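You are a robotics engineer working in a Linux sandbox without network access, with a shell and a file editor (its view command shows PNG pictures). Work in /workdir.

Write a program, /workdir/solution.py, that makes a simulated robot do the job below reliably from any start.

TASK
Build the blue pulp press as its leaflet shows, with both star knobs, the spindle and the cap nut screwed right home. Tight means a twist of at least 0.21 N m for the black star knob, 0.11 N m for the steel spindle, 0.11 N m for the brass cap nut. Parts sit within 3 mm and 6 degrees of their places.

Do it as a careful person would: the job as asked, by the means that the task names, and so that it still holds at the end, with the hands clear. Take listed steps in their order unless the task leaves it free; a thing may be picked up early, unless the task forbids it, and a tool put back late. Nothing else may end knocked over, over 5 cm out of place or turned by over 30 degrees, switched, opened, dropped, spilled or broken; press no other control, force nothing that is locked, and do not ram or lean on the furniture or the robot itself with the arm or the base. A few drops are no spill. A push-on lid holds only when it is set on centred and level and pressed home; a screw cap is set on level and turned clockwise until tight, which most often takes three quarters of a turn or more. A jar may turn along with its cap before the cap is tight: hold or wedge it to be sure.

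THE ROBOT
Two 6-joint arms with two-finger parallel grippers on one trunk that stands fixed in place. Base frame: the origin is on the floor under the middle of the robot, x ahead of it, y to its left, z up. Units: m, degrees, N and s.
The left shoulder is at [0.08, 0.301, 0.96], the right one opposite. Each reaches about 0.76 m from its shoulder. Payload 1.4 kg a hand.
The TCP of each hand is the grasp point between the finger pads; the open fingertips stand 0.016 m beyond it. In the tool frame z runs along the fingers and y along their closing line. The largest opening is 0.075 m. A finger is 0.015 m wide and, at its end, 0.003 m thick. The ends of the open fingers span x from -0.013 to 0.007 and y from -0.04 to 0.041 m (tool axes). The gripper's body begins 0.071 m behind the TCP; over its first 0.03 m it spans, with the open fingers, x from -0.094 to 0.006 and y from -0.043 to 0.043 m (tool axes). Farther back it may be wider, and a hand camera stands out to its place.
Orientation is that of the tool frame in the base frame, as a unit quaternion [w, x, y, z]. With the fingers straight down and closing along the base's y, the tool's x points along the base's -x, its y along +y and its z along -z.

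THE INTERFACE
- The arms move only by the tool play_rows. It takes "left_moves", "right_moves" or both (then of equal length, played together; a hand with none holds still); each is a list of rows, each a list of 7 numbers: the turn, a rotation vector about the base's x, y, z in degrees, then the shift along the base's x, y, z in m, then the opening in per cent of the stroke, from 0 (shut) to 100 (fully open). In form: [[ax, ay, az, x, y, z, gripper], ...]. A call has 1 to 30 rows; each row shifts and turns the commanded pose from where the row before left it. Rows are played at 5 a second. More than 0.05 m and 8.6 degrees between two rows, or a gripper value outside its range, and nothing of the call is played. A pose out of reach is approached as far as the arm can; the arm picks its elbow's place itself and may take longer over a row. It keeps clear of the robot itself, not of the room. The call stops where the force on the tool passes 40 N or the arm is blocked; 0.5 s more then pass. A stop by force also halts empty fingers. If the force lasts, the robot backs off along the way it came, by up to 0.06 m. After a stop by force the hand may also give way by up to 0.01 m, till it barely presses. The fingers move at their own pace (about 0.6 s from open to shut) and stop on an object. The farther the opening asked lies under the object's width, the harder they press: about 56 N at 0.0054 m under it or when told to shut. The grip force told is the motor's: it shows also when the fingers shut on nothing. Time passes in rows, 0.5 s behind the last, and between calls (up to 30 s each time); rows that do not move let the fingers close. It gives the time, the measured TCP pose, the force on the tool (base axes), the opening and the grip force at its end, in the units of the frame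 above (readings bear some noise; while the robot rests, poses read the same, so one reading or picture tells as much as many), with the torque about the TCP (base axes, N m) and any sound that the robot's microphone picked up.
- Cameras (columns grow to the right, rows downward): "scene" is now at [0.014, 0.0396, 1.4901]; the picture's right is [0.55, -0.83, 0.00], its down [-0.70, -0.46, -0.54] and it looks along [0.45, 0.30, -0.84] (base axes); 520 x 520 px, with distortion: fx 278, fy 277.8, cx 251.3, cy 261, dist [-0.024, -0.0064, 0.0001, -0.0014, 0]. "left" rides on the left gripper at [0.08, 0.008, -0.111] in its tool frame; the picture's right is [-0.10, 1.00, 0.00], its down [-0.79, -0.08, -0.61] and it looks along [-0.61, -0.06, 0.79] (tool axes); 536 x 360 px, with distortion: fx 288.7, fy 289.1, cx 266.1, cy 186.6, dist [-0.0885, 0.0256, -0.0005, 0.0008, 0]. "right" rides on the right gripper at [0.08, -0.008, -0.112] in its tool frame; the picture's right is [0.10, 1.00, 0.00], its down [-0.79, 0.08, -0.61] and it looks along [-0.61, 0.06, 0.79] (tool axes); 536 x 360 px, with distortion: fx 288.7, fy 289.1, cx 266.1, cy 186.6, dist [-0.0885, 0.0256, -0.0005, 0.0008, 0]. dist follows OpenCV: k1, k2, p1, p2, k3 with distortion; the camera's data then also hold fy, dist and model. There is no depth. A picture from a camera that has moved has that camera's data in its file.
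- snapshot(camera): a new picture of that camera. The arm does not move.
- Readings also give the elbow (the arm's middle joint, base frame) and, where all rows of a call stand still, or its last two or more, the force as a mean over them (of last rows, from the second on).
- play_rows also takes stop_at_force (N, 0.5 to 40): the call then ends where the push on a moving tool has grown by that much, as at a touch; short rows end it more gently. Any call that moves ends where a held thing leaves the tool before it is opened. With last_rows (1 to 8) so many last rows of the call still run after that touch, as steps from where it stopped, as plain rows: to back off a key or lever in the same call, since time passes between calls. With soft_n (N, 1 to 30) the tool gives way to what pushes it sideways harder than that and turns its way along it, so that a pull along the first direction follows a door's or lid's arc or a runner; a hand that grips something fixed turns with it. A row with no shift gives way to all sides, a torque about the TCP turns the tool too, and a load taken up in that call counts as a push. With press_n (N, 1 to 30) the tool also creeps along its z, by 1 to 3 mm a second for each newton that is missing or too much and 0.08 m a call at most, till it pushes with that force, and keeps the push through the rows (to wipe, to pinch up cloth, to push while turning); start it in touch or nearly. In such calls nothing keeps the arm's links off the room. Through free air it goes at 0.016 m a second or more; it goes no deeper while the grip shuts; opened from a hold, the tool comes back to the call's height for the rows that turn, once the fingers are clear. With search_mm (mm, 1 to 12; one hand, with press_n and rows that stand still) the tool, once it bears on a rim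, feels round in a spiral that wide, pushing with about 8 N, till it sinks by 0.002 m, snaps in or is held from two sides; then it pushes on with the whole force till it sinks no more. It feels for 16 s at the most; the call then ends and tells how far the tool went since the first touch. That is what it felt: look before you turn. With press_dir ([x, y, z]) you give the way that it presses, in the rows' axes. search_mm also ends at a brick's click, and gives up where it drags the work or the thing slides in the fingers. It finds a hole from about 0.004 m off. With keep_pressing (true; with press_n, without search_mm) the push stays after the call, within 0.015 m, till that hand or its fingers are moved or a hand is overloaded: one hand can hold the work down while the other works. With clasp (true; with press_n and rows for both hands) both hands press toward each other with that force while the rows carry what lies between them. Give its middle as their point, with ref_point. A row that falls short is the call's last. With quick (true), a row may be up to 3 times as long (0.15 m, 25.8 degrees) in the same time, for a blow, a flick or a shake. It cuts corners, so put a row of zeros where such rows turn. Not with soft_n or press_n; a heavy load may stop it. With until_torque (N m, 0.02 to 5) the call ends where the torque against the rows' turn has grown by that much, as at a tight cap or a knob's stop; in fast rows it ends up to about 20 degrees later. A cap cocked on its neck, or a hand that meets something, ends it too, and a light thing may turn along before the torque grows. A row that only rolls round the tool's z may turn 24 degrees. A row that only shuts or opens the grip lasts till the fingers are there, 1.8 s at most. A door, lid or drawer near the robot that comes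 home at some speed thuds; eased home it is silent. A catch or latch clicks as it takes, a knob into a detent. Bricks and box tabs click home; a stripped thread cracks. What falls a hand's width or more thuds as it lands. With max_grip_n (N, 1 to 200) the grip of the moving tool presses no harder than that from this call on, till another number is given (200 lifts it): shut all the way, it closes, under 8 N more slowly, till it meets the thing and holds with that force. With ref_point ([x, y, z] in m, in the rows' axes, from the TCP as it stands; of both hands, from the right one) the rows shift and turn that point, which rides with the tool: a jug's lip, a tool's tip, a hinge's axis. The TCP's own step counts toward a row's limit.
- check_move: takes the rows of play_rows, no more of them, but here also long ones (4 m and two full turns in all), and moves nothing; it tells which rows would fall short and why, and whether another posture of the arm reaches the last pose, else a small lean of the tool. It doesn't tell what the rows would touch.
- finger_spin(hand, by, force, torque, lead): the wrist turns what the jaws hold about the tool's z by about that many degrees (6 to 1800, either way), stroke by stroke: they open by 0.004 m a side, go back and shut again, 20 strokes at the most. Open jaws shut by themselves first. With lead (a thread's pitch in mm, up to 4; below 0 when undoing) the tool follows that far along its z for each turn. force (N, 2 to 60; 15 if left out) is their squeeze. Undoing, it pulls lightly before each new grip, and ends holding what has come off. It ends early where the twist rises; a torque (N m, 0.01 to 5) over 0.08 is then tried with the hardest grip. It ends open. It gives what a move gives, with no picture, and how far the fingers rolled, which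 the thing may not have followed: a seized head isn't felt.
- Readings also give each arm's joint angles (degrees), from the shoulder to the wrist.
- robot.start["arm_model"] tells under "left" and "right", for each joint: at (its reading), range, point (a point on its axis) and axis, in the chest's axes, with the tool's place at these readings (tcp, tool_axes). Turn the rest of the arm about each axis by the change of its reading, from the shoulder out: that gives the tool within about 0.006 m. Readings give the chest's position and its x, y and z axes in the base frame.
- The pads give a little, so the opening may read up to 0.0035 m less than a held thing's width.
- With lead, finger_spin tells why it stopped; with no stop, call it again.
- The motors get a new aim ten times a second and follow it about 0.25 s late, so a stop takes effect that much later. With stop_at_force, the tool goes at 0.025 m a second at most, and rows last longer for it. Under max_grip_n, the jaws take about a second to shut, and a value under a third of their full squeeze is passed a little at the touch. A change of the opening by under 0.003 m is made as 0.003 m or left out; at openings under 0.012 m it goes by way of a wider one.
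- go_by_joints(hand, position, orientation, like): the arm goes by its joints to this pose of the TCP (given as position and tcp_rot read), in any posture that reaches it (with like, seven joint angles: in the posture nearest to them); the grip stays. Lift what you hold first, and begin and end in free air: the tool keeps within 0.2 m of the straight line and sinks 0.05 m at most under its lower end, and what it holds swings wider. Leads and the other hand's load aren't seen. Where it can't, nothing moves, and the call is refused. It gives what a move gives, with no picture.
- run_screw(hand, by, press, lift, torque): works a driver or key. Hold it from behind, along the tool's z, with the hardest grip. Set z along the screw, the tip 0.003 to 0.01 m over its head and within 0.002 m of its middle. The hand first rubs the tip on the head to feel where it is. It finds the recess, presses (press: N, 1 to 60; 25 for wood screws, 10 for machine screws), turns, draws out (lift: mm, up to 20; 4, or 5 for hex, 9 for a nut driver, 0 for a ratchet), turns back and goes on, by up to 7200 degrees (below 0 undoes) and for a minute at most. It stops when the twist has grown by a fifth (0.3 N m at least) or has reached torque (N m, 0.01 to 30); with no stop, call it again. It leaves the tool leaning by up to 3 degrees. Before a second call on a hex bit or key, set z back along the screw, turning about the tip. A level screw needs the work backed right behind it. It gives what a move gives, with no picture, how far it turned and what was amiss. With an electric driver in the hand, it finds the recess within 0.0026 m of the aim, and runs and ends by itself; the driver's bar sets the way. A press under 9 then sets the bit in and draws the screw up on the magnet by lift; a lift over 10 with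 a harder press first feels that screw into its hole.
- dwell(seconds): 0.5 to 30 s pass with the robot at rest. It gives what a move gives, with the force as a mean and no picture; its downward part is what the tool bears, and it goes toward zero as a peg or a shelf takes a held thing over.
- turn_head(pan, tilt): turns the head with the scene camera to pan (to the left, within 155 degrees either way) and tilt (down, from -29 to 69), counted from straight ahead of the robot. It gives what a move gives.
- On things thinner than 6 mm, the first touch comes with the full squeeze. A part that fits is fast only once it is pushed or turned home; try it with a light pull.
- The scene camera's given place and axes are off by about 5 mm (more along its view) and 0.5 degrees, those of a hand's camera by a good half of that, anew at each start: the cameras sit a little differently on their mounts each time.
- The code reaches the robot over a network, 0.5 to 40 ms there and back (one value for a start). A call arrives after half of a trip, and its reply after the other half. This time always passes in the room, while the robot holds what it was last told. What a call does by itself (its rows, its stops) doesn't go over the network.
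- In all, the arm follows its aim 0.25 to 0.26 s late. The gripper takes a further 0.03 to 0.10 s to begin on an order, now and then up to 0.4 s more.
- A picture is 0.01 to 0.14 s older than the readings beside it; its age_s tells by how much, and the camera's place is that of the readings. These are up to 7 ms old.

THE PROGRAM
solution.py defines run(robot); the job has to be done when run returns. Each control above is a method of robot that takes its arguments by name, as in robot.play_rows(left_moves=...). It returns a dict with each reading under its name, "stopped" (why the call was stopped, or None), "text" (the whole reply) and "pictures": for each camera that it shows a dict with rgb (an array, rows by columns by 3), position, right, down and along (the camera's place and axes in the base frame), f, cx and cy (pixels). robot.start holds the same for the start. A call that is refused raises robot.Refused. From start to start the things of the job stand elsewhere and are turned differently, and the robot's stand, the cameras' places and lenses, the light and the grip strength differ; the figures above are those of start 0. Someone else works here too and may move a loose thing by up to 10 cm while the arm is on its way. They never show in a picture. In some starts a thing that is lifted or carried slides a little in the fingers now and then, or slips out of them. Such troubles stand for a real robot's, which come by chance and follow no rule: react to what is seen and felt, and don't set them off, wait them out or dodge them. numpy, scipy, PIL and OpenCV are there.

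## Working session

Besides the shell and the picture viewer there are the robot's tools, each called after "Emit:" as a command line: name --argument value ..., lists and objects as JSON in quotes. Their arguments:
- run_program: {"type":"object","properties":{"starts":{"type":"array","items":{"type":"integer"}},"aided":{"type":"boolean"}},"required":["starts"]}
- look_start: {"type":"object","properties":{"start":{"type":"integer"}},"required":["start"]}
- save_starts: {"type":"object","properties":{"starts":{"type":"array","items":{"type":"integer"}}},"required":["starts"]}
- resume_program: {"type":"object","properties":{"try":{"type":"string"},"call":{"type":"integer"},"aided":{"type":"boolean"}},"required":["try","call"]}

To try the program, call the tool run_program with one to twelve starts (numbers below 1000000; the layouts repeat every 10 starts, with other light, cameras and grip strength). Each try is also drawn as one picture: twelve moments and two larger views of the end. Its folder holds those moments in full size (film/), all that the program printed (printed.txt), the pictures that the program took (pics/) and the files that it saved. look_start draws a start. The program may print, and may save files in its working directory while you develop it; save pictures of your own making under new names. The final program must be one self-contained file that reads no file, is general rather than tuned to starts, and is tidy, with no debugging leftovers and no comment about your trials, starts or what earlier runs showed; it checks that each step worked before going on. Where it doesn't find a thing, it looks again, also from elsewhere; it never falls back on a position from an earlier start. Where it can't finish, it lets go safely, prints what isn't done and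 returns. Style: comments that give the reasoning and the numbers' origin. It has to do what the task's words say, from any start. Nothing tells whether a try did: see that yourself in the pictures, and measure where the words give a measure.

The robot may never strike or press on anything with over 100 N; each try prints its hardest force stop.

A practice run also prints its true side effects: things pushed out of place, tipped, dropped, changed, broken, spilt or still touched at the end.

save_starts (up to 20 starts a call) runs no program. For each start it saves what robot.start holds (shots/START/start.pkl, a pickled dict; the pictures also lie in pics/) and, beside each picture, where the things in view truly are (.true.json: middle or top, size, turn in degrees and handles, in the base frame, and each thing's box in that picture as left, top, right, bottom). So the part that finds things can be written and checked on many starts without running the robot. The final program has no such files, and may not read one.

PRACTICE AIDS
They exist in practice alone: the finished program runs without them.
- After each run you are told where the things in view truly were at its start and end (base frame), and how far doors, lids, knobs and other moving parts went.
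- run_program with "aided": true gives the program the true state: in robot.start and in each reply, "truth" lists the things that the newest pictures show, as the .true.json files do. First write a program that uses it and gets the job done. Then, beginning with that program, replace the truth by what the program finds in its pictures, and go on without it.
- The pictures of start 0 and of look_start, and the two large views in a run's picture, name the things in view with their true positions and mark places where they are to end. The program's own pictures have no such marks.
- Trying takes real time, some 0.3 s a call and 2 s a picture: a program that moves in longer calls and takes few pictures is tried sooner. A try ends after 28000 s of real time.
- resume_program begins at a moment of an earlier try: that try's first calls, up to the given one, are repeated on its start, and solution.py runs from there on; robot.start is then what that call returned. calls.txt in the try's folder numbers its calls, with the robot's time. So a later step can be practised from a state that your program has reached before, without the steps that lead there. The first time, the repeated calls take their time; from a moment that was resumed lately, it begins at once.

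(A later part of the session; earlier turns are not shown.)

```bash
cd /workdir && cat src/80_handling.py
```

```text
# ------------------------------------------------------------------- taking and setting down

FAIR = np.array([2.5, 2.5, 3, 1.2 * MM, 1.2 * MM, 3 * MM])      # near enough for open fingers
WOBBLE = spread((1.5, 1.5, 3), (1.5, 1.5, 2))   # of a part that has been let go on the press
SPUN = dict(knob=10, dish=3, yoke=1)    # degrees by which a part's turn may be misjudged


def height(thing, seat):
    return carried(inverse(seat.T), thing.T[:3, 3])[2]


def near_seat(thing, seat):
    return norm(gap(thing.T, seat.T)[3:5]) < 0.02


def spin_of(thing, T):
    """Degrees by which a thing is turned about its axis from the pose T."""
    return bearing((inverse(T) @ thing.T)[:3, 0])


def upright(thing, seat, rise):
    """The pose so high over a seat in which a part is turned as it is now."""
    return seat.T @ shift(z=rise) @ turn("z", spin_of(thing, seat.T))


def slack(part):
    """How well a part is lined up before it goes in. The yoke's eyes are 75 mm from its
    middle, so that 0.4 degrees of turn use up half of their play."""
    twist = {0: 8, 1: 2, 2: 0.4}[part.turns]
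    return np.array([2, 2, twist, 0.45 * part.play * MM, 0.45 * part.play * MM, 2.5 * MM])


class Handling(Planner):

    def press(self):
        return [t for t in self.things if self.base in t.chain()]

    def find_spin(self, views, thing):
        if thing.name in SPUN:
            hunt(views, [thing], self.things, thing,
                 twist_grid((turning(thing.T[:3, 2], SPUN[thing.name] / 2), 7)))

    def eye_on(self, arm, thing, reach):
        """Finds, in a new picture, where a thing and its neighbours are from the hand."""
        view, lying = self.look(arm), thing.name == "spindle" and not thing.parent
        near = [t for t in self.things if norm(t.T[:3, 3] - thing.T[:3, 3]) < 0.2 + t.shape.radius
                and (t.parent or t.name not in ("leaflet", "spindle"))]
        hunt([view], near if lying else self.press() if thing.parent else [thing], self.things, arm.hand,
             twist_grid(*[(sliding(axis, 1.5), reach) for axis in view.camera.T[:3, :2].T]))
        freedom = {t: spread((0, 0, 1), (2, 2, 0)) for t in near if t not in self.press()}
        freedom[arm.hand] = spread(0.4, 3)
        freedom[thing] = spread((0, 0, 5), (0.15, 0.15, 2) if thing.parent else (3, 3, 0))
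        self.find_spin([view], thing)
        found = fit([view], near, self.things, freedom, (6, 6, 4, 4, 3, 2, 2))[0]
        arm.believe()
        others = [t for t in self.things if t is not thing]
        shown = view.shows(carried(thing.T, thing.shape.skin), others).mean()
        if lying:
            merit, seen = self.match_spindle([view], spot_under(thing, self.table), 4 + 2 * reach, thing.T[:3, 2])
            self.note("lying", view, [seen], merit, shown, gap(thing.T, seen.T))
            there = merit > 4 and seen.T[:3, 2] @ thing.T[:3, 2] > 0.9
            if there and shown > 0.4:
                thing.T = seen.T @ turn("z", spin_of(thing, seen.T))    # its roll doesn't show
        else:
            self.note("eye", view, [t for t in near if t is not thing] + [thing], found[thing], shown)
            there = found[thing] > (0.25 if thing.parent else 0.3)
        # Of a part that is largely hidden, one picture proves nothing.
        if not there and shown > (0.7 if lying else 0.3):
            raise Lost(thing, f"the {thing.name} is not where it was")

    def surround(self, arm, thing, grasp, spin, spare):
        """Brings the open fingers down round a thing, along the plane of their pads."""
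        planned = thing.T

        def tool(rise):
            # A round part is taken from the planned side, however the pictures find it turned.
            turned = 0 if PARTS[thing.name].turns else spin_of(thing, planned)
            return raised(thing.T @ grasp.tool(spin - turned), rise)

        def column(rises):
            Q = arm.joints(np.array([tool(rise) for rise in rises]))
            return Q, self.clearance(arm, Q, finger_balls(arm.asked), [thing]) / MM

        clear = max(top(thing) - carried(tool(0), PINCH)[2] + 0.018, 0.02)   # tips over its top
        self.park(self.other(arm))
        arm.asked = grasp.gape(spare)
        rises = np.arange(clear + 0.03, 0.019, -0.01)
        hovers, room = column(rises)
        margin = np.minimum(np.minimum(arm.leeway(hovers), room / 2), 3)
        highest = np.minimum.accumulate(margin[::-1])[::-1].round().argmax()
        clear = min(clear, rises[highest])
        enough = min(column(np.linspace(0, clear, 6))[1].min(), 8) - 3.5
        self.travel(arm, hovers[highest])
        self.eye_on(arm, thing, 6)
        if column(np.linspace(0, clear, 6))[1].min() < enough:
            raise Mishap(f"there is less room round the {thing.name} than it seemed")
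        arm.move(arm.line(tool(clear)), 0.5)
        self.eye_on(arm, thing, 2)
        arm.trim(tool(clear), FAIR * [1, 1, 1, 1.5, 1.5, 2], PINCH, 5)
        arm.move(arm.line(tool(2 * MM)), 0.25)
        # Friction leaves about 10 mm at worst. With more, trimming would lean on something.
        blocked = norm(gap(arm.hand.T, tool(2 * MM))[3:]) > 0.014
        if blocked or arm.trim(tool(0.5 * MM), np.r_[FAIR[:5], 1.2 * MM], PINCH, 6) > 4:
            raise Mishap(f"the fingers don't get round the {thing.name}")

    def rake(self, thing, arm, hook, end):
        """Draws a part nearer with the shut fingertips. They may be aimed up to 6 mm under the
        table, so as to slide on it for sure; at full stretch the soft arm makes 1 N of that."""
        tool = lambda T, rise: shift(*thing.T[:3, 3] + rise * UP) @ T
        clear, tip = top(thing) - self.table + 0.016, TIP[:3, 3]
        pull = ((end - hook) @ TIP)[:3, 3] * [1, 1, 0]
        self.park(self.other(arm))
        self.draw_back()
        arm.grip(0)
        arm.play([], 3)
        self.travel(arm, arm.joints(tool(hook, clear)))
        for reach in (6, 2):
            self.eye_on(arm, thing, reach)
            arm.trim(tool(hook, clear), FAIR, tip, 5)
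        arm.move(arm.line(tool(hook, 0.014)), 0.2)
        arm.trim(tool(hook, 0.014), FAIR, tip, 4)
        arm.sink(carried(arm.hand.T, tip)[2] - carried(tool(hook, 0), tip)[2], tip)
        self.note("hooked", gap(arm.hand.T @ TIP, tool(hook, 0) @ TIP))
        stroke = nudged(tool(hook, 0) @ TIP, np.outer(np.linspace(0.1, 1, 10), gap(hook @ TIP, end @ TIP)))
        arm.move(arm.joints(stroke @ inverse(TIP)), 0.2, free=False)
        self.note("raked", gap(arm.hand.T @ TIP, tool(end, 0) @ TIP))
        arm.move(arm.line(shift(*-3 * MM * unit(pull)) @ arm.hand.T), 0.2, free=False)
        thing.T = shift(*pull) @ thing.T
        arm.rise(clear + 0.02)
        self.find_again(thing)

    def take(self, thing, carry):
        arm, grasp = carry.arm, carry.grasp
        rise, spare = headroom(thing, thing.parent)
        self.surround(arm, thing, grasp, carry.spin, spare)
        arm.grip(0, PARTS[thing.name].squeeze)
        self.note("grip", gap(thing.T @ grasp.tool(carry.spin), arm.hand.T), arm.opening)
        if abs(arm.opening - (grasp.width - MM)) > 4 * MM:
            raise Lost(thing, f"the fingers missed the {thing.name}")
        thing.attach(arm.hand)
        arm.held, arm.gripped = thing, arm.opening
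        # The pads have centred it and set it square to themselves.
        planned, y = inverse(grasp.tool(carry.spin)), np.array([0, 1, 0])
        pivot = shift(*carried(inverse(planned), PINCH))
        off, axis = gap(planned @ pivot, thing.local @ pivot), planned[:3, 2] * (1 - y)
        off = np.r_[off[:3] * y + (off[:3] @ axis) * axis, off[3:] * (1 - y)]
        thing.local = nudged(planned @ pivot, off) @ inverse(pivot)
        arm.rise(rise, 0.4)
        self.check_hold(arm)

    def slip(self, arm, mm, degrees):
        """The freedom of a part between the pads: it may slide along them and swing about
        the closing line."""
        thing, (x, y, z) = arm.held, arm.hand.T[:3, :3].T
        pinch = carried(arm.hand.T, PINCH) - thing.T[:3, 3]
        return np.array([sliding(x, mm), sliding(z, mm), turning(y, degrees, pinch),
                         sliding(y, 1 if thing.name == "knob" else 0.4), turning(x, 0.3, pinch),
                         turning(z, 0.3, pinch),
                         turning(thing.T[:3, 2], SPUN.get(thing.name, 0))]).T

    def check_hold(self, arm):
        """Measures how the part lies in the fingers; it may have slid or turned there. The
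        farther a fit strays from what was known, the more edges it has to gain."""
        thing, view = arm.held, self.look(arm)
        if arm.opening < arm.gripped / 2:
            raise Mishap(f"the {thing.name} has slipped out")
        A, known, fits = self.slip(arm, 1, 1.5).T, thing.local, []
        for reach, handicap in ((0, 0), (3, 0.03), (9, 0.12)):
            thing.local = known
            if reach and thing.name in SPUN:
                hunt([view], [thing], [thing], thing, twist_grid(
                    (A[6] / 2, {"yoke": 30}.get(thing.name, 7)), (2 * A[0], 2)))
            if reach:
                hunt([view], [thing], [thing], thing, twist_grid(*[(a, reach) for a in A[:3]]))
            found = fit([view], [thing], [thing], {thing: self.slip(arm, 1.5, 2)}, (6, 4, 4, 3, 2, 2))[0]
            fits.append((found[thing] - handicap, thing.local))
        found, thing.local = max(fits, key=lambda option: option[0])
        self.note("hold", view, thing, [f for f, _ in fits], gap(known, thing.local))
        if found < 0.23:
            raise Mishap(f"the {thing.name} is not seen in the hand")

    def post_watcher(self, arm, point):
        """A hand's camera looks along its fingers and can't tell depth; so the other hand
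        watches from the side, and from a new place each time. Returns the arms with a view."""
        watcher, thing = self.other(arm), arm.held
        watcher.asked = WIDEST
        Q, cameras = self.vantages(watcher, point, 0.15, 0.36, 30000)
        eyes, own = cameras[:, :3, 3], carried(arm.hand.T, arm.mount[:3, 3]) - point
        skin = carried(thing.T, thing.shape.skin)
        P = np.r_[skin[::1 + len(skin) // 20], point + Tube.ring(0.02, 0)[0][::6]]
        hands, balls = self.in_the_way(watcher)
        known = [t for t in self.things if t is not thing] + [hands[1 + self.arms.index(arm)]]
        merit = self.share_in_view(watcher, cameras, P) ** 2 / norm(eyes - point)
        merit *= 0.1 + np.abs(np.sin(np.radians(bearing(eyes - point) - bearing(own))))
        merit *= np.minimum(norm(eyes - carried(watcher.hand.T, watcher.mount[:3, 3])), 0.12)
        best = np.argsort(-merit)[:60]
        merit = [merit[k] * in_sight(P, eyes[k], known, balls).mean() ** 2 for k in best]
        for k in best[np.argsort(merit)[::-1][:3]]:
            if self.travel(watcher, Q[k], insist=False):
                return [arm, watcher]
        return [arm]

    def sight_press(self, arms, thing, freedom, reach):
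        """Fits the hands and one part against the press, in new pictures. Returns the shares
        of the edges found of the press and of that part."""
        views = [self.look(arm) for arm in arms]
        press = [t for t in self.press() if t is not thing]
        for view in views if reach else ():
            hunt([view], press, self.things, view.camera.parent, twist_grid(
                *[(sliding(axis, 1.2), reach) for axis in view.camera.T[:3, :2].T]))
        free = {arm.hand: spread(0.4, 3) if reach else spread(0.2, 1.5) for arm in arms}
        free.update({t: spread((0, 0, 0.3), (0.3, 0.3, 0.3)) for t in press if t is not self.base})
        free[thing] = freedom
        found, in_view, _ = fit(views, press + [thing], self.things, free, (6, 6, 4, 4, 3, 3, 2, 2))
        if thing is arms[0].held and len(arms) > 1:
            # Along the holder's line of sight the fit may have caught on the wrong edges.
            first, hand = {frame: frame.local for frame in free}, arms[0].hand
            depth = unit((thing.T[:3, 3] - views[0].eye) * [1, 1, 0])
            hunt(views[1:], [thing], self.things, hand, twist_grid(
                (sliding(depth, 0.6), 12), (sliding(UP, 0.8), 4), (turning(hand.T[:3, 1], 1), 3)))
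            second = fit(views, press + [thing], self.things, free, (4, 4, 3, 3, 2, 2))
            if second[0][thing] > found[thing]:
                found, in_view, _ = second
            else:
                for frame, local in first.items():
                    frame.local = local
        for arm in arms:
            arm.believe()
        of_press = np.average([found[t] for t in press], weights=[in_view[t] for t in press])
        self.note("sight", views, press + [thing], (of_press, found[thing]))
        return of_press, found[thing]

    def sight_hold(self, arms, reach=0):
        thing = arms[0].held
        of_press, of_part = self.sight_press(arms, thing, self.slip(arms[0], 1.5, 2), reach)
        if of_press < 0.35:
            raise Lost(self.base, "the press is not where it was")
        if of_part < 0.35:
            self.check_hold(arms[0])

    def placing(self, carry, place):
        """The tool's pose that has the held part so high over a place, as it now lies in the
        fingers."""
        thing, turns = carry.arm.held, PARTS[carry.arm.held.name].turns
        turned = bearing((carry.grasp.tool(carry.spin_there) @ thing.local)[:3, 0])
        turned -= wrapped(turned, 360 / turns) if turns else 0
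        return lambda rise: shift(z=rise) @ place.T @ turn("z", turned) @ inverse(thing.local)

    def set_down(self, carry):
        """Puts the held part on the table, aiming 5 mm under it to be sure of the touch."""
        arm, tool = carry.arm, self.placing(carry, Frame(carry.stop))
        self.travel(arm, arm.joints(tool(0.04)))
        arm.move(arm.line(tool(0.008)), 0.3)
        arm.trim(tool(0.008), FAIR * [1, 1, 3, 3, 3, 1], PINCH, 4)
        arm.sink(0.013, PINCH)
        thing = self.release(arm, None, 0.04)
        thing.T = carry.stop @ turn("z", spin_of(thing, carry.stop))

    def enter(self, arm, tool, seat):
        """Lines the held part up over its place and lowers it till its host guides it.
        Returns the arms that have a view of it."""
        thing = arm.held
        part, hover = PARTS[thing.name], 4 * MM
        entry, free = part.entry * MM, (part.entry - part.thread) * MM
        plunge, enough = min(free + MM, 7 * MM), min(free - 1.5 * MM, 3.5 * MM)

        def poised():
            q = arm.joints(shift(*aside) @ tool(entry))
            return arm.pose(arm.sunk(q, -hover, thing.local[:3, 3]))

        # Should the pictures mislead, later tries are made farther, nearer and to the sides.
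        for tried, (far, left) in enumerate([(0, 0), (0, 0), (1, 0), (0, 0), (-1, 0), (0, 1),
                                             (0, -1), (2, 0), (-2, 0)]):
            if tried % 2 == 0:
                self.check_hold(arm)
            if tried in (0, 3):
                arms = self.post_watcher(arm, carried(seat.T, [0, 0, entry]))
                self.sight_hold(arms, 6)
            heading = turn("z", bearing(arm.hand.T[:3, 2]))
            aside = carried(heading, [far, left, 0]) * part.play * MM
            for _ in range(3):
                if norm(gap(arm.hand.T, poised())[3:]) > 4 * MM:
                    arm.move([arm.joints(poised())], 0.15)
                arm.trim(poised(), slack(part), thing.local[:3, 3])
                self.sight_hold(arms)
                miss = gap(thing.T, poised() @ thing.local)
                self.note("miss", miss)
                if np.abs(miss / slack(part)).max() < 1.4:
                    break
            over = height(thing, seat) - entry
            arm.sink(over + plunge, thing.local[:3, 3])
            self.note("depth", entry - height(thing, seat), gap(thing.T, seat.T))
            if MM < entry - height(thing, seat) < enough:
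                # It is past the rim, but the shoulder's arc has it rubbing on one side.
                arm.move(arm.line(shift(*aside) @ tool(entry - plunge - MM)), 0.1, free=False)
                self.note("depth", entry - height(thing, seat), gap(thing.T, seat.T))
            depth = entry - height(thing, seat)
            if depth > enough:
                return arms
            arm.move([arm.sunk(arm.q, -hover - depth - 2 * MM, thing.local[:3, 3])], 0.15, free=False)
        raise Mishap(f"the {thing.name} won't go in")

    def insert(self, carry, seat):
        arm, thing = carry.arm, carry.arm.held
        part, tool = PARTS[thing.name], self.placing(carry, seat)
        entry, rest = part.entry * MM, part.thread * MM
        self.travel(arm, arm.joints(tool(entry + 0.03)))
        arm.move(arm.line(tool(entry + 0.014)), 0.3)
        arms = self.enter(arm, tool, seat)
        if height(thing, seat) > rest + 4 * MM:
            arm.move(arm.line(tool(rest + 2 * MM)), 0.2, free=False)
        # Its guide leaves it some play, and the plays of a stack add up: so centre it.
        centred = tool(height(thing, seat))
        arm.trim(centred, FAIR * [1, 1, 1, 0.7, 0.7, 1], thing.local[:3, 3], 4)
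        arm.sink(max(height(thing, seat) - rest, 0) + 2 * MM, thing.local[:3, 3])
        self.note("seat", gap(thing.T, seat.T))
        self.release(arm, self.base, np.clip(entry + 0.03, 0.04, 0.07))
        self.check_seat(arms, thing, seat, rest)

    def sits(self, thing, seat, rise):
        """Whether a part is in its seat, or as much over it as its thread may hold it up. At
        first only three quarters of the task's 3 mm and 6 degrees will do."""
        off, turns = gap(seat.T, thing.T)[3:] / MM, PARTS[thing.name].turns
        twist = wrapped(spin_of(thing, seat.T), 360 / turns) if turns else 0
        aloft = off[2] - np.clip(off[2], 0, (rise / MM + 3) * (rise > 0))
        worst = max(norm(off[:2]) / 3, abs(aloft) / 2.7, lean(thing.T) / 5.4, abs(twist) / 6)
        return worst < min(0.75 + 0.1 * self.setbacks, 1)

    def check_seat(self, arms, thing, seat, rise):
        """Makes sure that a part is where it was put, `rise` over its seat."""
        thing.T = upright(thing, seat, rise)
        found = self.sight_press(arms, thing, WOBBLE, 2)[1]
        self.note("set", thing.name, gap(seat.T @ shift(z=rise), thing.T)[3:] * 1e3, lean(thing.T), spin_of(thing, seat.T), found)
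        if found < 0.36:
            raise Lost(thing, f"the {thing.name} is not seen in its place")
        if not self.sits(thing, seat, rise):
            raise Mishap(f"the {thing.name} sits askew")
        self.settle(thing, seat, rise)

    def settle(self, thing, seat, rise):
        """A part that rests in its seat is level; the pictures only tell where it is in its play."""
        aside = gap(seat.T, thing.T)[3:5]
        thing.T = shift(*aside) @ upright(thing, seat, height(thing, seat) if rise else 0)

    def find_at_seat(self, thing, seat):
        """A part that was lost over its seat may well have slid down its guide. If so, about
        half of its edges or more show there; if not, a third at the most."""
        part, point, fits = PARTS[thing.name], seat.T[:3, 3], []
        rises = [*np.arange(part.thread, -1, -2.5) * MM, np.clip(height(thing, seat), 0, part.entry * MM)]
        poses = [upright(thing, seat, rise) for rise in rises]
        thing.attach(self.base)
        thing.T = poses[0]
        with self.wary_of(thing):
            views = [self.glance(point, 0.07)]
            views.append(self.glance(point, 0.07, views))
        for T in poses:
            thing.T = T
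            self.find_spin(views, thing)
            found, in_view, _ = fit(views, [thing], self.things, {thing: WOBBLE}, (4, 3, 2, 2))
            fits.append((found[thing] * (in_view[thing] > 15), thing.T))
        found, thing.T = max(fits, key=lambda option: option[0])
        self.note("at seat", views, [thing], [f for f, _ in fits], gap(seat.T, thing.T))
        return found > 0.42

    def release(self, arm, parent, rise):
        arm.relax()
        thing, arm.held = arm.held, None
        thing.attach(parent)
        arm.grip(arm.opening + 0.01)
        arm.rise(rise)
        return thing
```

```bash
cd /workdir && cat src/70_survey.py
```

```text
# ------------------------------------------------------ getting to know robot and table

def persistent(look):
    """A look that is cut short is tried twice more; its vantage is drawn anew each time."""
    @functools.wraps(look)
    def again(self, *args, **options):
        for _ in range(2):
            try:
                return look(self, *args, **options)
            except Halted as mishap:
                print(f"{mishap}; looking from elsewhere".capitalize())
                self.draw_back()
        return look(self, *args, **options)
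    return again


class Survey(Room):
    """Finds the base, measures the robot's own errors against it, then finds the parts."""

    def find_base(self):
        pan, tilt = self.robot.start["head pan, tilt"]
        for more in (0, 25, -25):
            if more:
                self.robot.turn_head(pan=pan + more, tilt=tilt)
            view = self.look()
            chart = Chart([view], shift(0.48, 0, self.table), (0.8, 1.4))
            for T in chart.candidates("base", np.eye(4), range(-180, 180, 5), 3):
                base = Thing("base", SHAPES["base"], T)
                found = fit([view], [base], [base], {base: spread((0, 0, 3), (5, 5, 10))},
                            (4, 3, 3, 2, 2))[0]
                if found[base] > 0.5 and chart.colour_share(base, []) > 0.6:
                    self.base, self.things, self.table = base, [base], T[2, 3]
                    self.guess = base.T
                    self.fence_in(carried(base.T, [[-0.35, 0, 0], [0.35, 0, 0]]))
                    return view
        raise Mishap("the base is nowhere to be seen")

    def fence_in(self, P):
        """Only the room between the parts and the arms is known to be free. To the sides of
        it there may be bottles (0.1 m high), and farther out a wall."""
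        self.fences = []
        for outward in np.outer((-1, 1), self.base.T[:3, 0]):
            parts = (P @ outward).max()
            parked = [arm.balls(PARKED, finger_balls(WIDEST)) for arm in self.arms]
            arms = max((centres @ outward + radii).max() for centres, radii in parked)
            self.fences.append((outward, parts + 0.07, max(parts + 0.11, arms + 0.04)))

    def fit_mount(self, arm, views):
        """The camera's true place on the hand, from where its pictures show the fingers."""
        camera, copies = Frame(arm.mount), [copy.copy(view) for view in views]
        for view in copies:
            view.camera, view.hands, view.balls = camera, [], view.balls[:0]
        fingers = Thing("fingers", finger_outlines(arm.side, arm.opening), np.eye(4))
        fit(copies, [fingers], [], {camera: spread(0.3, 4)}, (16, 16, 12, 12, 8, 8, 5, 5, 3, 2, 2))
        arm.mount = camera.T
        for view in views:
            seen_from = view.camera.T
            view.camera.local = arm.mount
            view.camera.parent.T = seen_from @ inverse(arm.mount)

    @persistent
    def sight_base(self, arm, visited):
        """Takes a picture of the whole base from a posture unlike those visited, and finds
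        from it where the hand truly is. The readings may be 6 degrees off at first."""
        centre = carried(self.base.T, [0, -0.02, 0.04])
        Q, cameras = self.vantages(arm, centre, 0.22, 0.55)
        if len(Q) == 0:
            raise Mishap(f"the {arm.name} hand gets no view of the base")
        distance = norm(cameras[:, :3, 3] - centre)
        merit = self.share_in_view(arm, cameras, carried(self.base.T, self.base.shape.skin[::9]))
        merit = merit ** 3 / distance ** 2
        if visited:
            merit *= cdist(Q * [2, 1, 1, 1, 1, 0.5], np.array(visited) * [2, 1, 1, 1, 1, 0.5]).min(1)
        self.travel(arm, Q[merit.argmax()])
        view, hand = self.look(arm), arm.hand
        right, down, along = view.camera.T[:3, :3].T
        eye, aim = view.eye - hand.T[:3, 3], centre - hand.T[:3, 3]
        for step, n in ((0.5, 12), (0.3, 3)):
            hunt([view], [self.base], self.things, hand, twist_grid(
                (turning(right, step, eye), n), (turning(down, step, eye), n),
                (turning(unit(aim - eye), 3 * step, eye), 2)))
        found, _, doubt = fit([view], [self.base], self.things, {hand: spread(2, 12)})
        return view, found[self.base], doubt[hand]

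    def solve_offsets(self, sightings):
        """The arms' errors and the base's pose that explain all sightings of the base best.
        The sizes expected of them were measured against the level table; flexing leaves
        about 0.6 mm and 0.15 degrees that none of them explains."""
        taken = [(self.arms.index(arm), angles, inverse(self.base.T) @ view.camera.parent.T,
                  np.linalg.inv(np.linalg.cholesky(doubt + spread(0.15, 0.6) ** 2)))
                 for arm, angles, view, doubt in sightings]

        def errors(x):
            offsets = x[:12].reshape(2, 6) * [1.3, 0.8, 0.8, 1.8, 1.8, 1.8]
            askew = x[12:24].reshape(2, 6) @ spread((0.4, 0.4, 0), (6, 6, 2)) - [0, 1.1, 0, 0, 0, 0]
            seats = [shift(*shoulder(arm.side)) for arm in self.arms]
            stands = [nudged(T, twist) @ inverse(T) for T, twist in zip(seats, askew)]
            return offsets, stands, nudged(self.guess, spread((0, 0, 1), (10, 10, 8))[:, 2:] @ x[24:])

        def misfit(x):
            offsets, stands, base = errors(x)
            return np.concatenate([x] + [
                weight @ gap(base @ seen, stands[i] @ tool_pose(self.arms[i].side, angles + offsets[i]))
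                for i, angles, seen, weight in taken])

        x = least_squares(misfit, np.zeros(28), loss="soft_l1", f_scale=2).x
        offsets, stands, self.base.T = errors(x)
        self.table = self.base.T[2, 3]
        for (_, _, view, _), (_, _, seen, _) in zip(sightings, taken):
            view.camera.parent.T = self.base.T @ seen
        for arm, offset, stand in zip(self.arms, offsets, stands):
            arm.offset, arm.stand, arm.usual_stand = offset, stand, stand
            arm.renew()
        return misfit(x)

    def calibrate(self):
        """Six good sightings for each arm; returns their pictures."""
        sightings = []
        for arm in self.arms:
            visited, views = [], []
            while len(views) < 6:
                if len(visited) == 12:
                    raise Mishap(f"the {arm.name} hand gets no clear picture of the base")
                view, found, doubt = self.sight_base(arm, visited)
                visited.append(arm.q)
                if found > 0.5:
                    views.append(view)
                    sightings.append((arm, arm.q - arm.offset, view, doubt))
                    self.fit_mount(arm, views)
                    self.solve_offsets(sightings)
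            self.park(arm)
        return [view for _, _, view, _ in sightings]

    @persistent
    def glance(self, point, span=0.12, earlier=(), floor=ROD_TOP * MM):
        """A picture of the table for `span` round a point, from as near and as steeply above
        as the nearer arm gets, and from elsewhere than the `earlier` pictures. While parts
        are still unaccounted for, the arm stays `floor` over the table."""
        arm = min(self.arms, key=lambda a: norm(shoulder(a.side) - point))
        self.park(self.other(arm))
        arm.asked, self.floor = WIDEST, min(self.floor, floor)
        Q, cameras = self.vantages(arm, point, 0.09 + 1.3 * span, 0.5, 30000)
        if len(Q) == 0:
            raise Mishap(f"the {arm.name} hand gets no view of the table")
        x, y = grid(*[np.linspace(-span, span, 7)] * 2)
        P, eyes = point + np.c_[x, y, 0 * x + 0.01], cameras[:, :3, 3]
        merit = self.share_in_view(arm, cameras, P) ** 2 * (eyes - point)[:, 2] / norm(eyes - point) ** 3
        for view in earlier:
            merit *= np.minimum(norm(unit(eyes - point) - unit(view.eye - point)), 0.6)
        best = np.argsort(-merit)[:30]
        merit = [merit[k] * in_sight(P, eyes[k], self.things, np.zeros((0, 4))).mean() ** 2 for k in best]
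        self.travel(arm, Q[best[np.argmax(merit)]])
        return self.place_view(self.look(arm))

    def find_leaflet(self, views):
        """The board that carries the leaflet leans behind the press. Its drawings would pass
        for parts, and the hands must stay off it."""
        board = Thing("leaflet", SHAPES["leaflet"], self.base.T @ shift(y=0.2))
        known, back = [self.base, board], self.base.T[:3, 1]
        hunt(views, [board], known, board, twist_grid((sliding(back, 3), 30), (turning(UP, 0.7), 25)))
        hunt(views, [board], known, board,
             twist_grid((sliding(board.T[:3, 0], 2), 100), (sliding(back, 2), 2)))
        if fit(views, [board], known, {board: spread((0, 0, 1), (5, 5, 0))}, (4, 3, 2))[0][board] > 0.5:
            self.things.append(board)

    def likeness(self, thing, views):
        """Lays a thing on the pictures that show it best; tells how well it fits them."""
        known = [t for t in self.things if t is not thing] + [thing]
        best = sorted(views, key=lambda v: -v.edges(thing, known)[3].sum())[:5]
        found, in_view, _ = fit(best, [thing], known, {thing: spread((0, 0, 8), (4, 4, 0))},
                                (4, 3, 2, 2))
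        return found[thing] * (in_view[thing] > 15)

    def named(self, name):
        return [t for t in self.things if t.name == name]

    def vacant(self, thing):
        """Whether a thing could lie there: in front of the leaflet, and not inside another."""
        behind = any(carried(inverse(t.T), thing.T[:3, 3])[1] > 0.02 for t in self.named("leaflet"))
        return not behind and not any(overlap(thing, other) for other in self.things)

    def spot(self, name, chart, tumbles=()):
        """The part that a chart shows, or None. Even a faint part shows over 0.43 of its
        edges, and chance matches stay below that, unless it may also have tumbled."""
        if name == "spindle":
            return self.spot_spindle(chart)
        matches = [(0.425, None)]
        for tilt in (0, *tumbles):
            yaws = range(0, 360, 6) if tilt % 180 else YAWS.get(name, [0])
            guesses = [Thing(name, SHAPES[name], T) for T in chart.candidates(name, resting(name, tilt), yaws, 12)]
            for thing in list(filter(self.vacant, guesses))[:4]:
                merit = self.likeness(thing, chart.views) - 0.04 * (tilt > 0)
                merit *= min(chart.colour_share(thing, self.things) / 0.5, 1)
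                matches += [(merit, thing)] * self.vacant(thing)
        self.note("spot", name, [(round(lean(t.T)), m) for m, t in matches[1:]])
        return max(matches, key=lambda match: match[0])[1]

    def match_spindle(self, views, point, reach, expected=None):
        """The spindle's best pose within `reach` mm of a point on the table, and its merit.
        It may lie on the table or on the holder's plate, or stand in the holder's socket.
        One picture may mistake its ends by a merit of 1 or 2, so an `expected` axis gets 3."""
        others, holders = [t for t in self.things if t.name != "spindle"], self.named("holder")
        cues = [steel_cues(view, others, point) for view in views]

        def best(poses, moves):
            merits = sum(spindle_merits(v, c, others, poses, moves) for v, c in zip(views, cues))
            if expected is not None:
                merits -= 3 * (poses[:, None, :3, 2] @ expected < 0.95)
            i, j = np.unravel_index(merits.argmax(), merits.shape)
            return merits[i, j], Thing("spindle", SHAPES["spindle"], shift(*moves[j]) @ poses[i])

        def lying(point, reach, step, yaws):
            x, y = grid(*[np.arange(-reach, reach + step / 2, step) * MM] * 2)
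            moves = np.c_[x, y, 0 * x]
            for holder in holders:
                under = carried(inverse(holder.T), point + moves + 3 * MM * UP)
                moves[holder.shape.distance(under) < 0, 2] = 7.5 * MM
            return best(shift(*point) @ turn("z", yaws) @ LYING, moves)

        rough = lying(point, reach, 2 + reach // 20, np.arange(0, 360, 9))[1].T @ inverse(LYING)
        matches = [lying(np.r_[rough[:2, 3], point[2]], 3, 0.75, bearing(rough[:3, 0]) + np.arange(-8, 9, 2))]
        for socket in (holder.T @ at(y=52, z=10) for holder in holders):
            if norm(socket[:3, 3] - point) < 0.04:
                matches.append(best(socket[None], np.zeros((1, 3))))
        return max(matches, key=lambda match: match[0])

    def spot_spindle(self, chart):
        """From afar it is no more than a glint. So the glints are ranked by the pictures at
        hand, and then looked at closely from three sides."""
        points = [(T @ inverse(LYING))[:3, 3]
                  for T in chart.candidates("spindle", LYING, range(0, 180, 6), 10)
                  if self.vacant(Thing("spindle", SHAPES["spindle"], T))]
        guesses, seen, best = [], [], (10, None)
        for point in points + [carried(t.T, [0, 0.052, 0]) for t in self.named("holder")]:
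            ring = point + Tube.ring(0.04, 0.015)[0][::10]
            views = sorted(chart.views, key=lambda v: v.shows(ring, self.things).mean() ** 2
                           * (point - v.eye)[2] / norm(v.eye - point) ** 3)
            guesses.append(self.match_spindle(views[:2], point, 24))
        self.note("glints", [round(m, 1) for m, _ in guesses])
        for _, guess in sorted(guesses, key=lambda guess: -guess[0]):
            point = spot_under(guess, self.table)
            if best[0] < 16 and len(seen) < 5 and all(norm(point - p) > 0.02 for p in seen):
                seen.append(point)
                views = [self.glance(point, 0.07, floor=0.075)]
                merit, thing = self.match_spindle(views, point, 24)
                if merit > 2.5:
                    for _ in range(2):
                        views.append(self.glance(spot_under(thing, self.table), 0.07, views, 0.075))
                    merit, thing = self.match_spindle(views, point, 24)
                self.note("spindle", views, [thing], merit)
                if merit > best[0] and not any(overlap(thing, t) for t in self.things if t.name != "holder"):
                    best = merit, thing
        return best[1]

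    def chart(self, views, origin, size, boldly=False):
        """What is known is left out of the pictures. But the spindle may lie on the holder,
        and a part that is still missing may stand in front of the leaflet's drawings."""
        kept = ("holder", "leaflet") if boldly else ("holder",)
        return Chart(views, origin, size, [t for t in self.things if t.name not in kept])

    def find_clutter(self, views):
        """Other things on the table: where all pictures see a colour that no known part has."""
        chart = Chart(views, self.base.T, (1.3, 0.5), self.things)
        solid, points = True, [np.array([[0, 0, 0.0]])]
        for z in range(8, 140, 16):
            solid = solid & (chart.layer(z, "vivid") > 0.8)
            i, j = np.nonzero(cv2.erode(np.uint8(solid), np.ones((3, 3)))[::2, ::2])
            points += [chart.place(2 * i, 2 * j, (z + more) * MM)[:, :3, 3] for more in (0, 16)]
        self.clutter = cKDTree(np.concatenate(points))

    def place_view(self, view):
        """Corrects a hand's picture by the things that are known."""
        known = [t for t in self.things if t.name not in ("leaflet", "spindle")]
        if known:
            hand, (right, down, _) = view.camera.parent, view.camera.T[:3, :3].T
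            hunt([view], known, self.things, hand, twist_grid((sliding(right, 1.2), 5), (sliding(down, 1.2), 5)))
            fit([view], known, self.things, {hand: spread(0.4, 3)}, (6, 4, 3, 2))
        return view

    def overview(self, earlier=()):
        """Pictures of the table on both sides of the press, and behind it if it's not the
        first time."""
        places = [(x, y) for x in (-0.25, 0.27) for y in (-0.1, 0.1)]
        if earlier:
            places = (places + [(-0.06, 0.1), (0.06, 0.1)]) + self.dice.uniform(-0.04, 0.04, (6, 2))
        return [self.glance(carried(self.base.T, [x, y, 0]), earlier=earlier[-6:]) for x, y in places]

    @contextlib.contextmanager
    def wary_of(self, thing):
        """While a thing may be anywhere on the table, the arms stay above its height."""
        floor, self.floor = self.floor, min(2 * thing.shape.radius, ROD_TOP * MM) - ROOMY / 2
        try:
            yield
        finally:
            self.floor = floor

    def find_again(self, thing):
        """Finds a thing that has been moved or dropped; what rides on it goes along."""
        group = [t for t in self.things if thing in t.chain()]
        last = spot_under(thing, self.table)
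        self.things = [t for t in self.things if t not in group]
        try:
            with self.wary_of(thing):
                found = self.search(thing.name, last)
        finally:
            self.things += group
        thing.parent, thing.local = None, found.T
        self.extent = np.r_[self.extent, [thing.T[:3, 3]]]
        self.fence_in(self.extent)

    def search(self, name, point):
        """Looks round a point from two or three sides, then all over the table."""
        views = [self.glance(point)]
        for wide in (False, False, True, True):
            views += self.overview(views) if wide else [self.glance(point, earlier=views)]
            region = (self.base.T, TABLE) if wide else (shift(*point), (0.34, 0.34))
            for boldly in (False, True):
                found = self.spot(name, self.chart(views, *region, boldly), TUMBLES.get(name, ()))
                self.note("again", views[-1:], [found or self.base], bool(found))
                if found:
                    return found
        raise Mishap(f"the {name} is nowhere to be seen")

    def survey(self):
        for arm in self.arms:
            self.park(arm)
        views = [self.find_base()] + self.calibrate()
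        fit(views[:1], [self.base], self.things, {self.head: spread(0.5, 5)})
        views += self.overview()
        self.find_leaflet(views)
        for attempt in range(6):
            # Each round leaves out what the ones before have found: the faintest parts come last.
            self.spot_all(BOLD_PARTS, views, attempt % 2)
            self.spot_all(("cup", "pillar"), views, attempt % 2)
            if not any(self.lacking(name) for name in PARTS if name != "spindle"):
                break
            if attempt % 2:
                views += self.overview(views)
        self.find_clutter(views)
        for attempt in range(3):
            if self.lacking("spindle"):
                views += self.overview(views) if attempt else []
                self.spot_all(["spindle"], views)
        self.stake_out()
        return views

    def spot_all(self, names, views, boldly=False):
        """Adds those of the named things that are lacking and that the pictures show."""
        lacking = [name for name in names for _ in range(self.lacking(name))]
        chart = lacking and self.chart(views, self.base.T, TABLE, boldly)
        for name in lacking:
            self.things += filter(None, [self.spot(name, chart)])

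    def lacking(self, name):
        return (len(PARTS[name].seats) if name in PARTS else 1) - len(self.named(name))

    def stake_out(self):
        """Between the parts' places there is sure to be table to put things down on."""
        self.extent = np.array([t.T[:3, 3] for t in self.things if t.name != "leaflet"])
        x, y = grid(*[np.arange(-0.5, 0.5, 0.01)] * 2)
        P, sides = carried(self.base.T, np.c_[x, y, 0 * x]), ConvexHull(self.extent[:, :2]).equations
        self.bench = P[(P[:, :2] @ sides[:, :2].T + sides[:, 2]).max(1) < 0]
        self.fence_in(self.extent)
        # The table's height is known better than any thing's place, hence the 4 mm.
        self.floor = -4 * MM


UP = np.array([0, 0, 1.0])
LYING = at(z=14.5) @ turn("y", 90) @ at(z=-44)      # the spindle, balanced on its collar
YAWS = dict(knob=range(0, 72, 12), dish=range(0, 360, 10), yoke=range(0, 180, 5),
            holder=range(0, 360, 5), base=range(0, 360, 5))
# The tilts at which a part may come to rest after a fall, from its outline; first on its side.
TUMBLES = dict(cup=(84.5, 180), basket=(90,), ram=(110.5,), pillar=(90,), knob=(90, 180, 43), nut=(90,))
BOLD_PARTS = ("yoke", "holder", "ram", "wheel", "knob", "nut", "dish", "basket", "disc")
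TABLE = (0.9, 0.48)     # the region round the press that is searched for parts


def resting(name, tilt):
    """The pose of a part that is tipped over so far, with its middle over the origin."""
    T, shape = turn("x", -tilt), SHAPES[name]
    middle = carried(T, shape.centre * UP)
    return shift(*-middle[:2], -carried(T, shape.skin)[:, 2].min()) @ T


def spot_under(thing, table):
    return np.r_[carried(thing.T, thing.shape.centre)[:2], table]


def overlap(a, b):
    inside = b.shape.distance(carried(inverse(b.T) @ a.T, a.shape.skin)) < -1 * MM
    apart = norm(carried(a.T, a.shape.centre) - carried(b.T, b.shape.centre))
    return inside.mean() > 0.1 or (apart < 15 * MM and "holder" not in (a.name, b.name))
```

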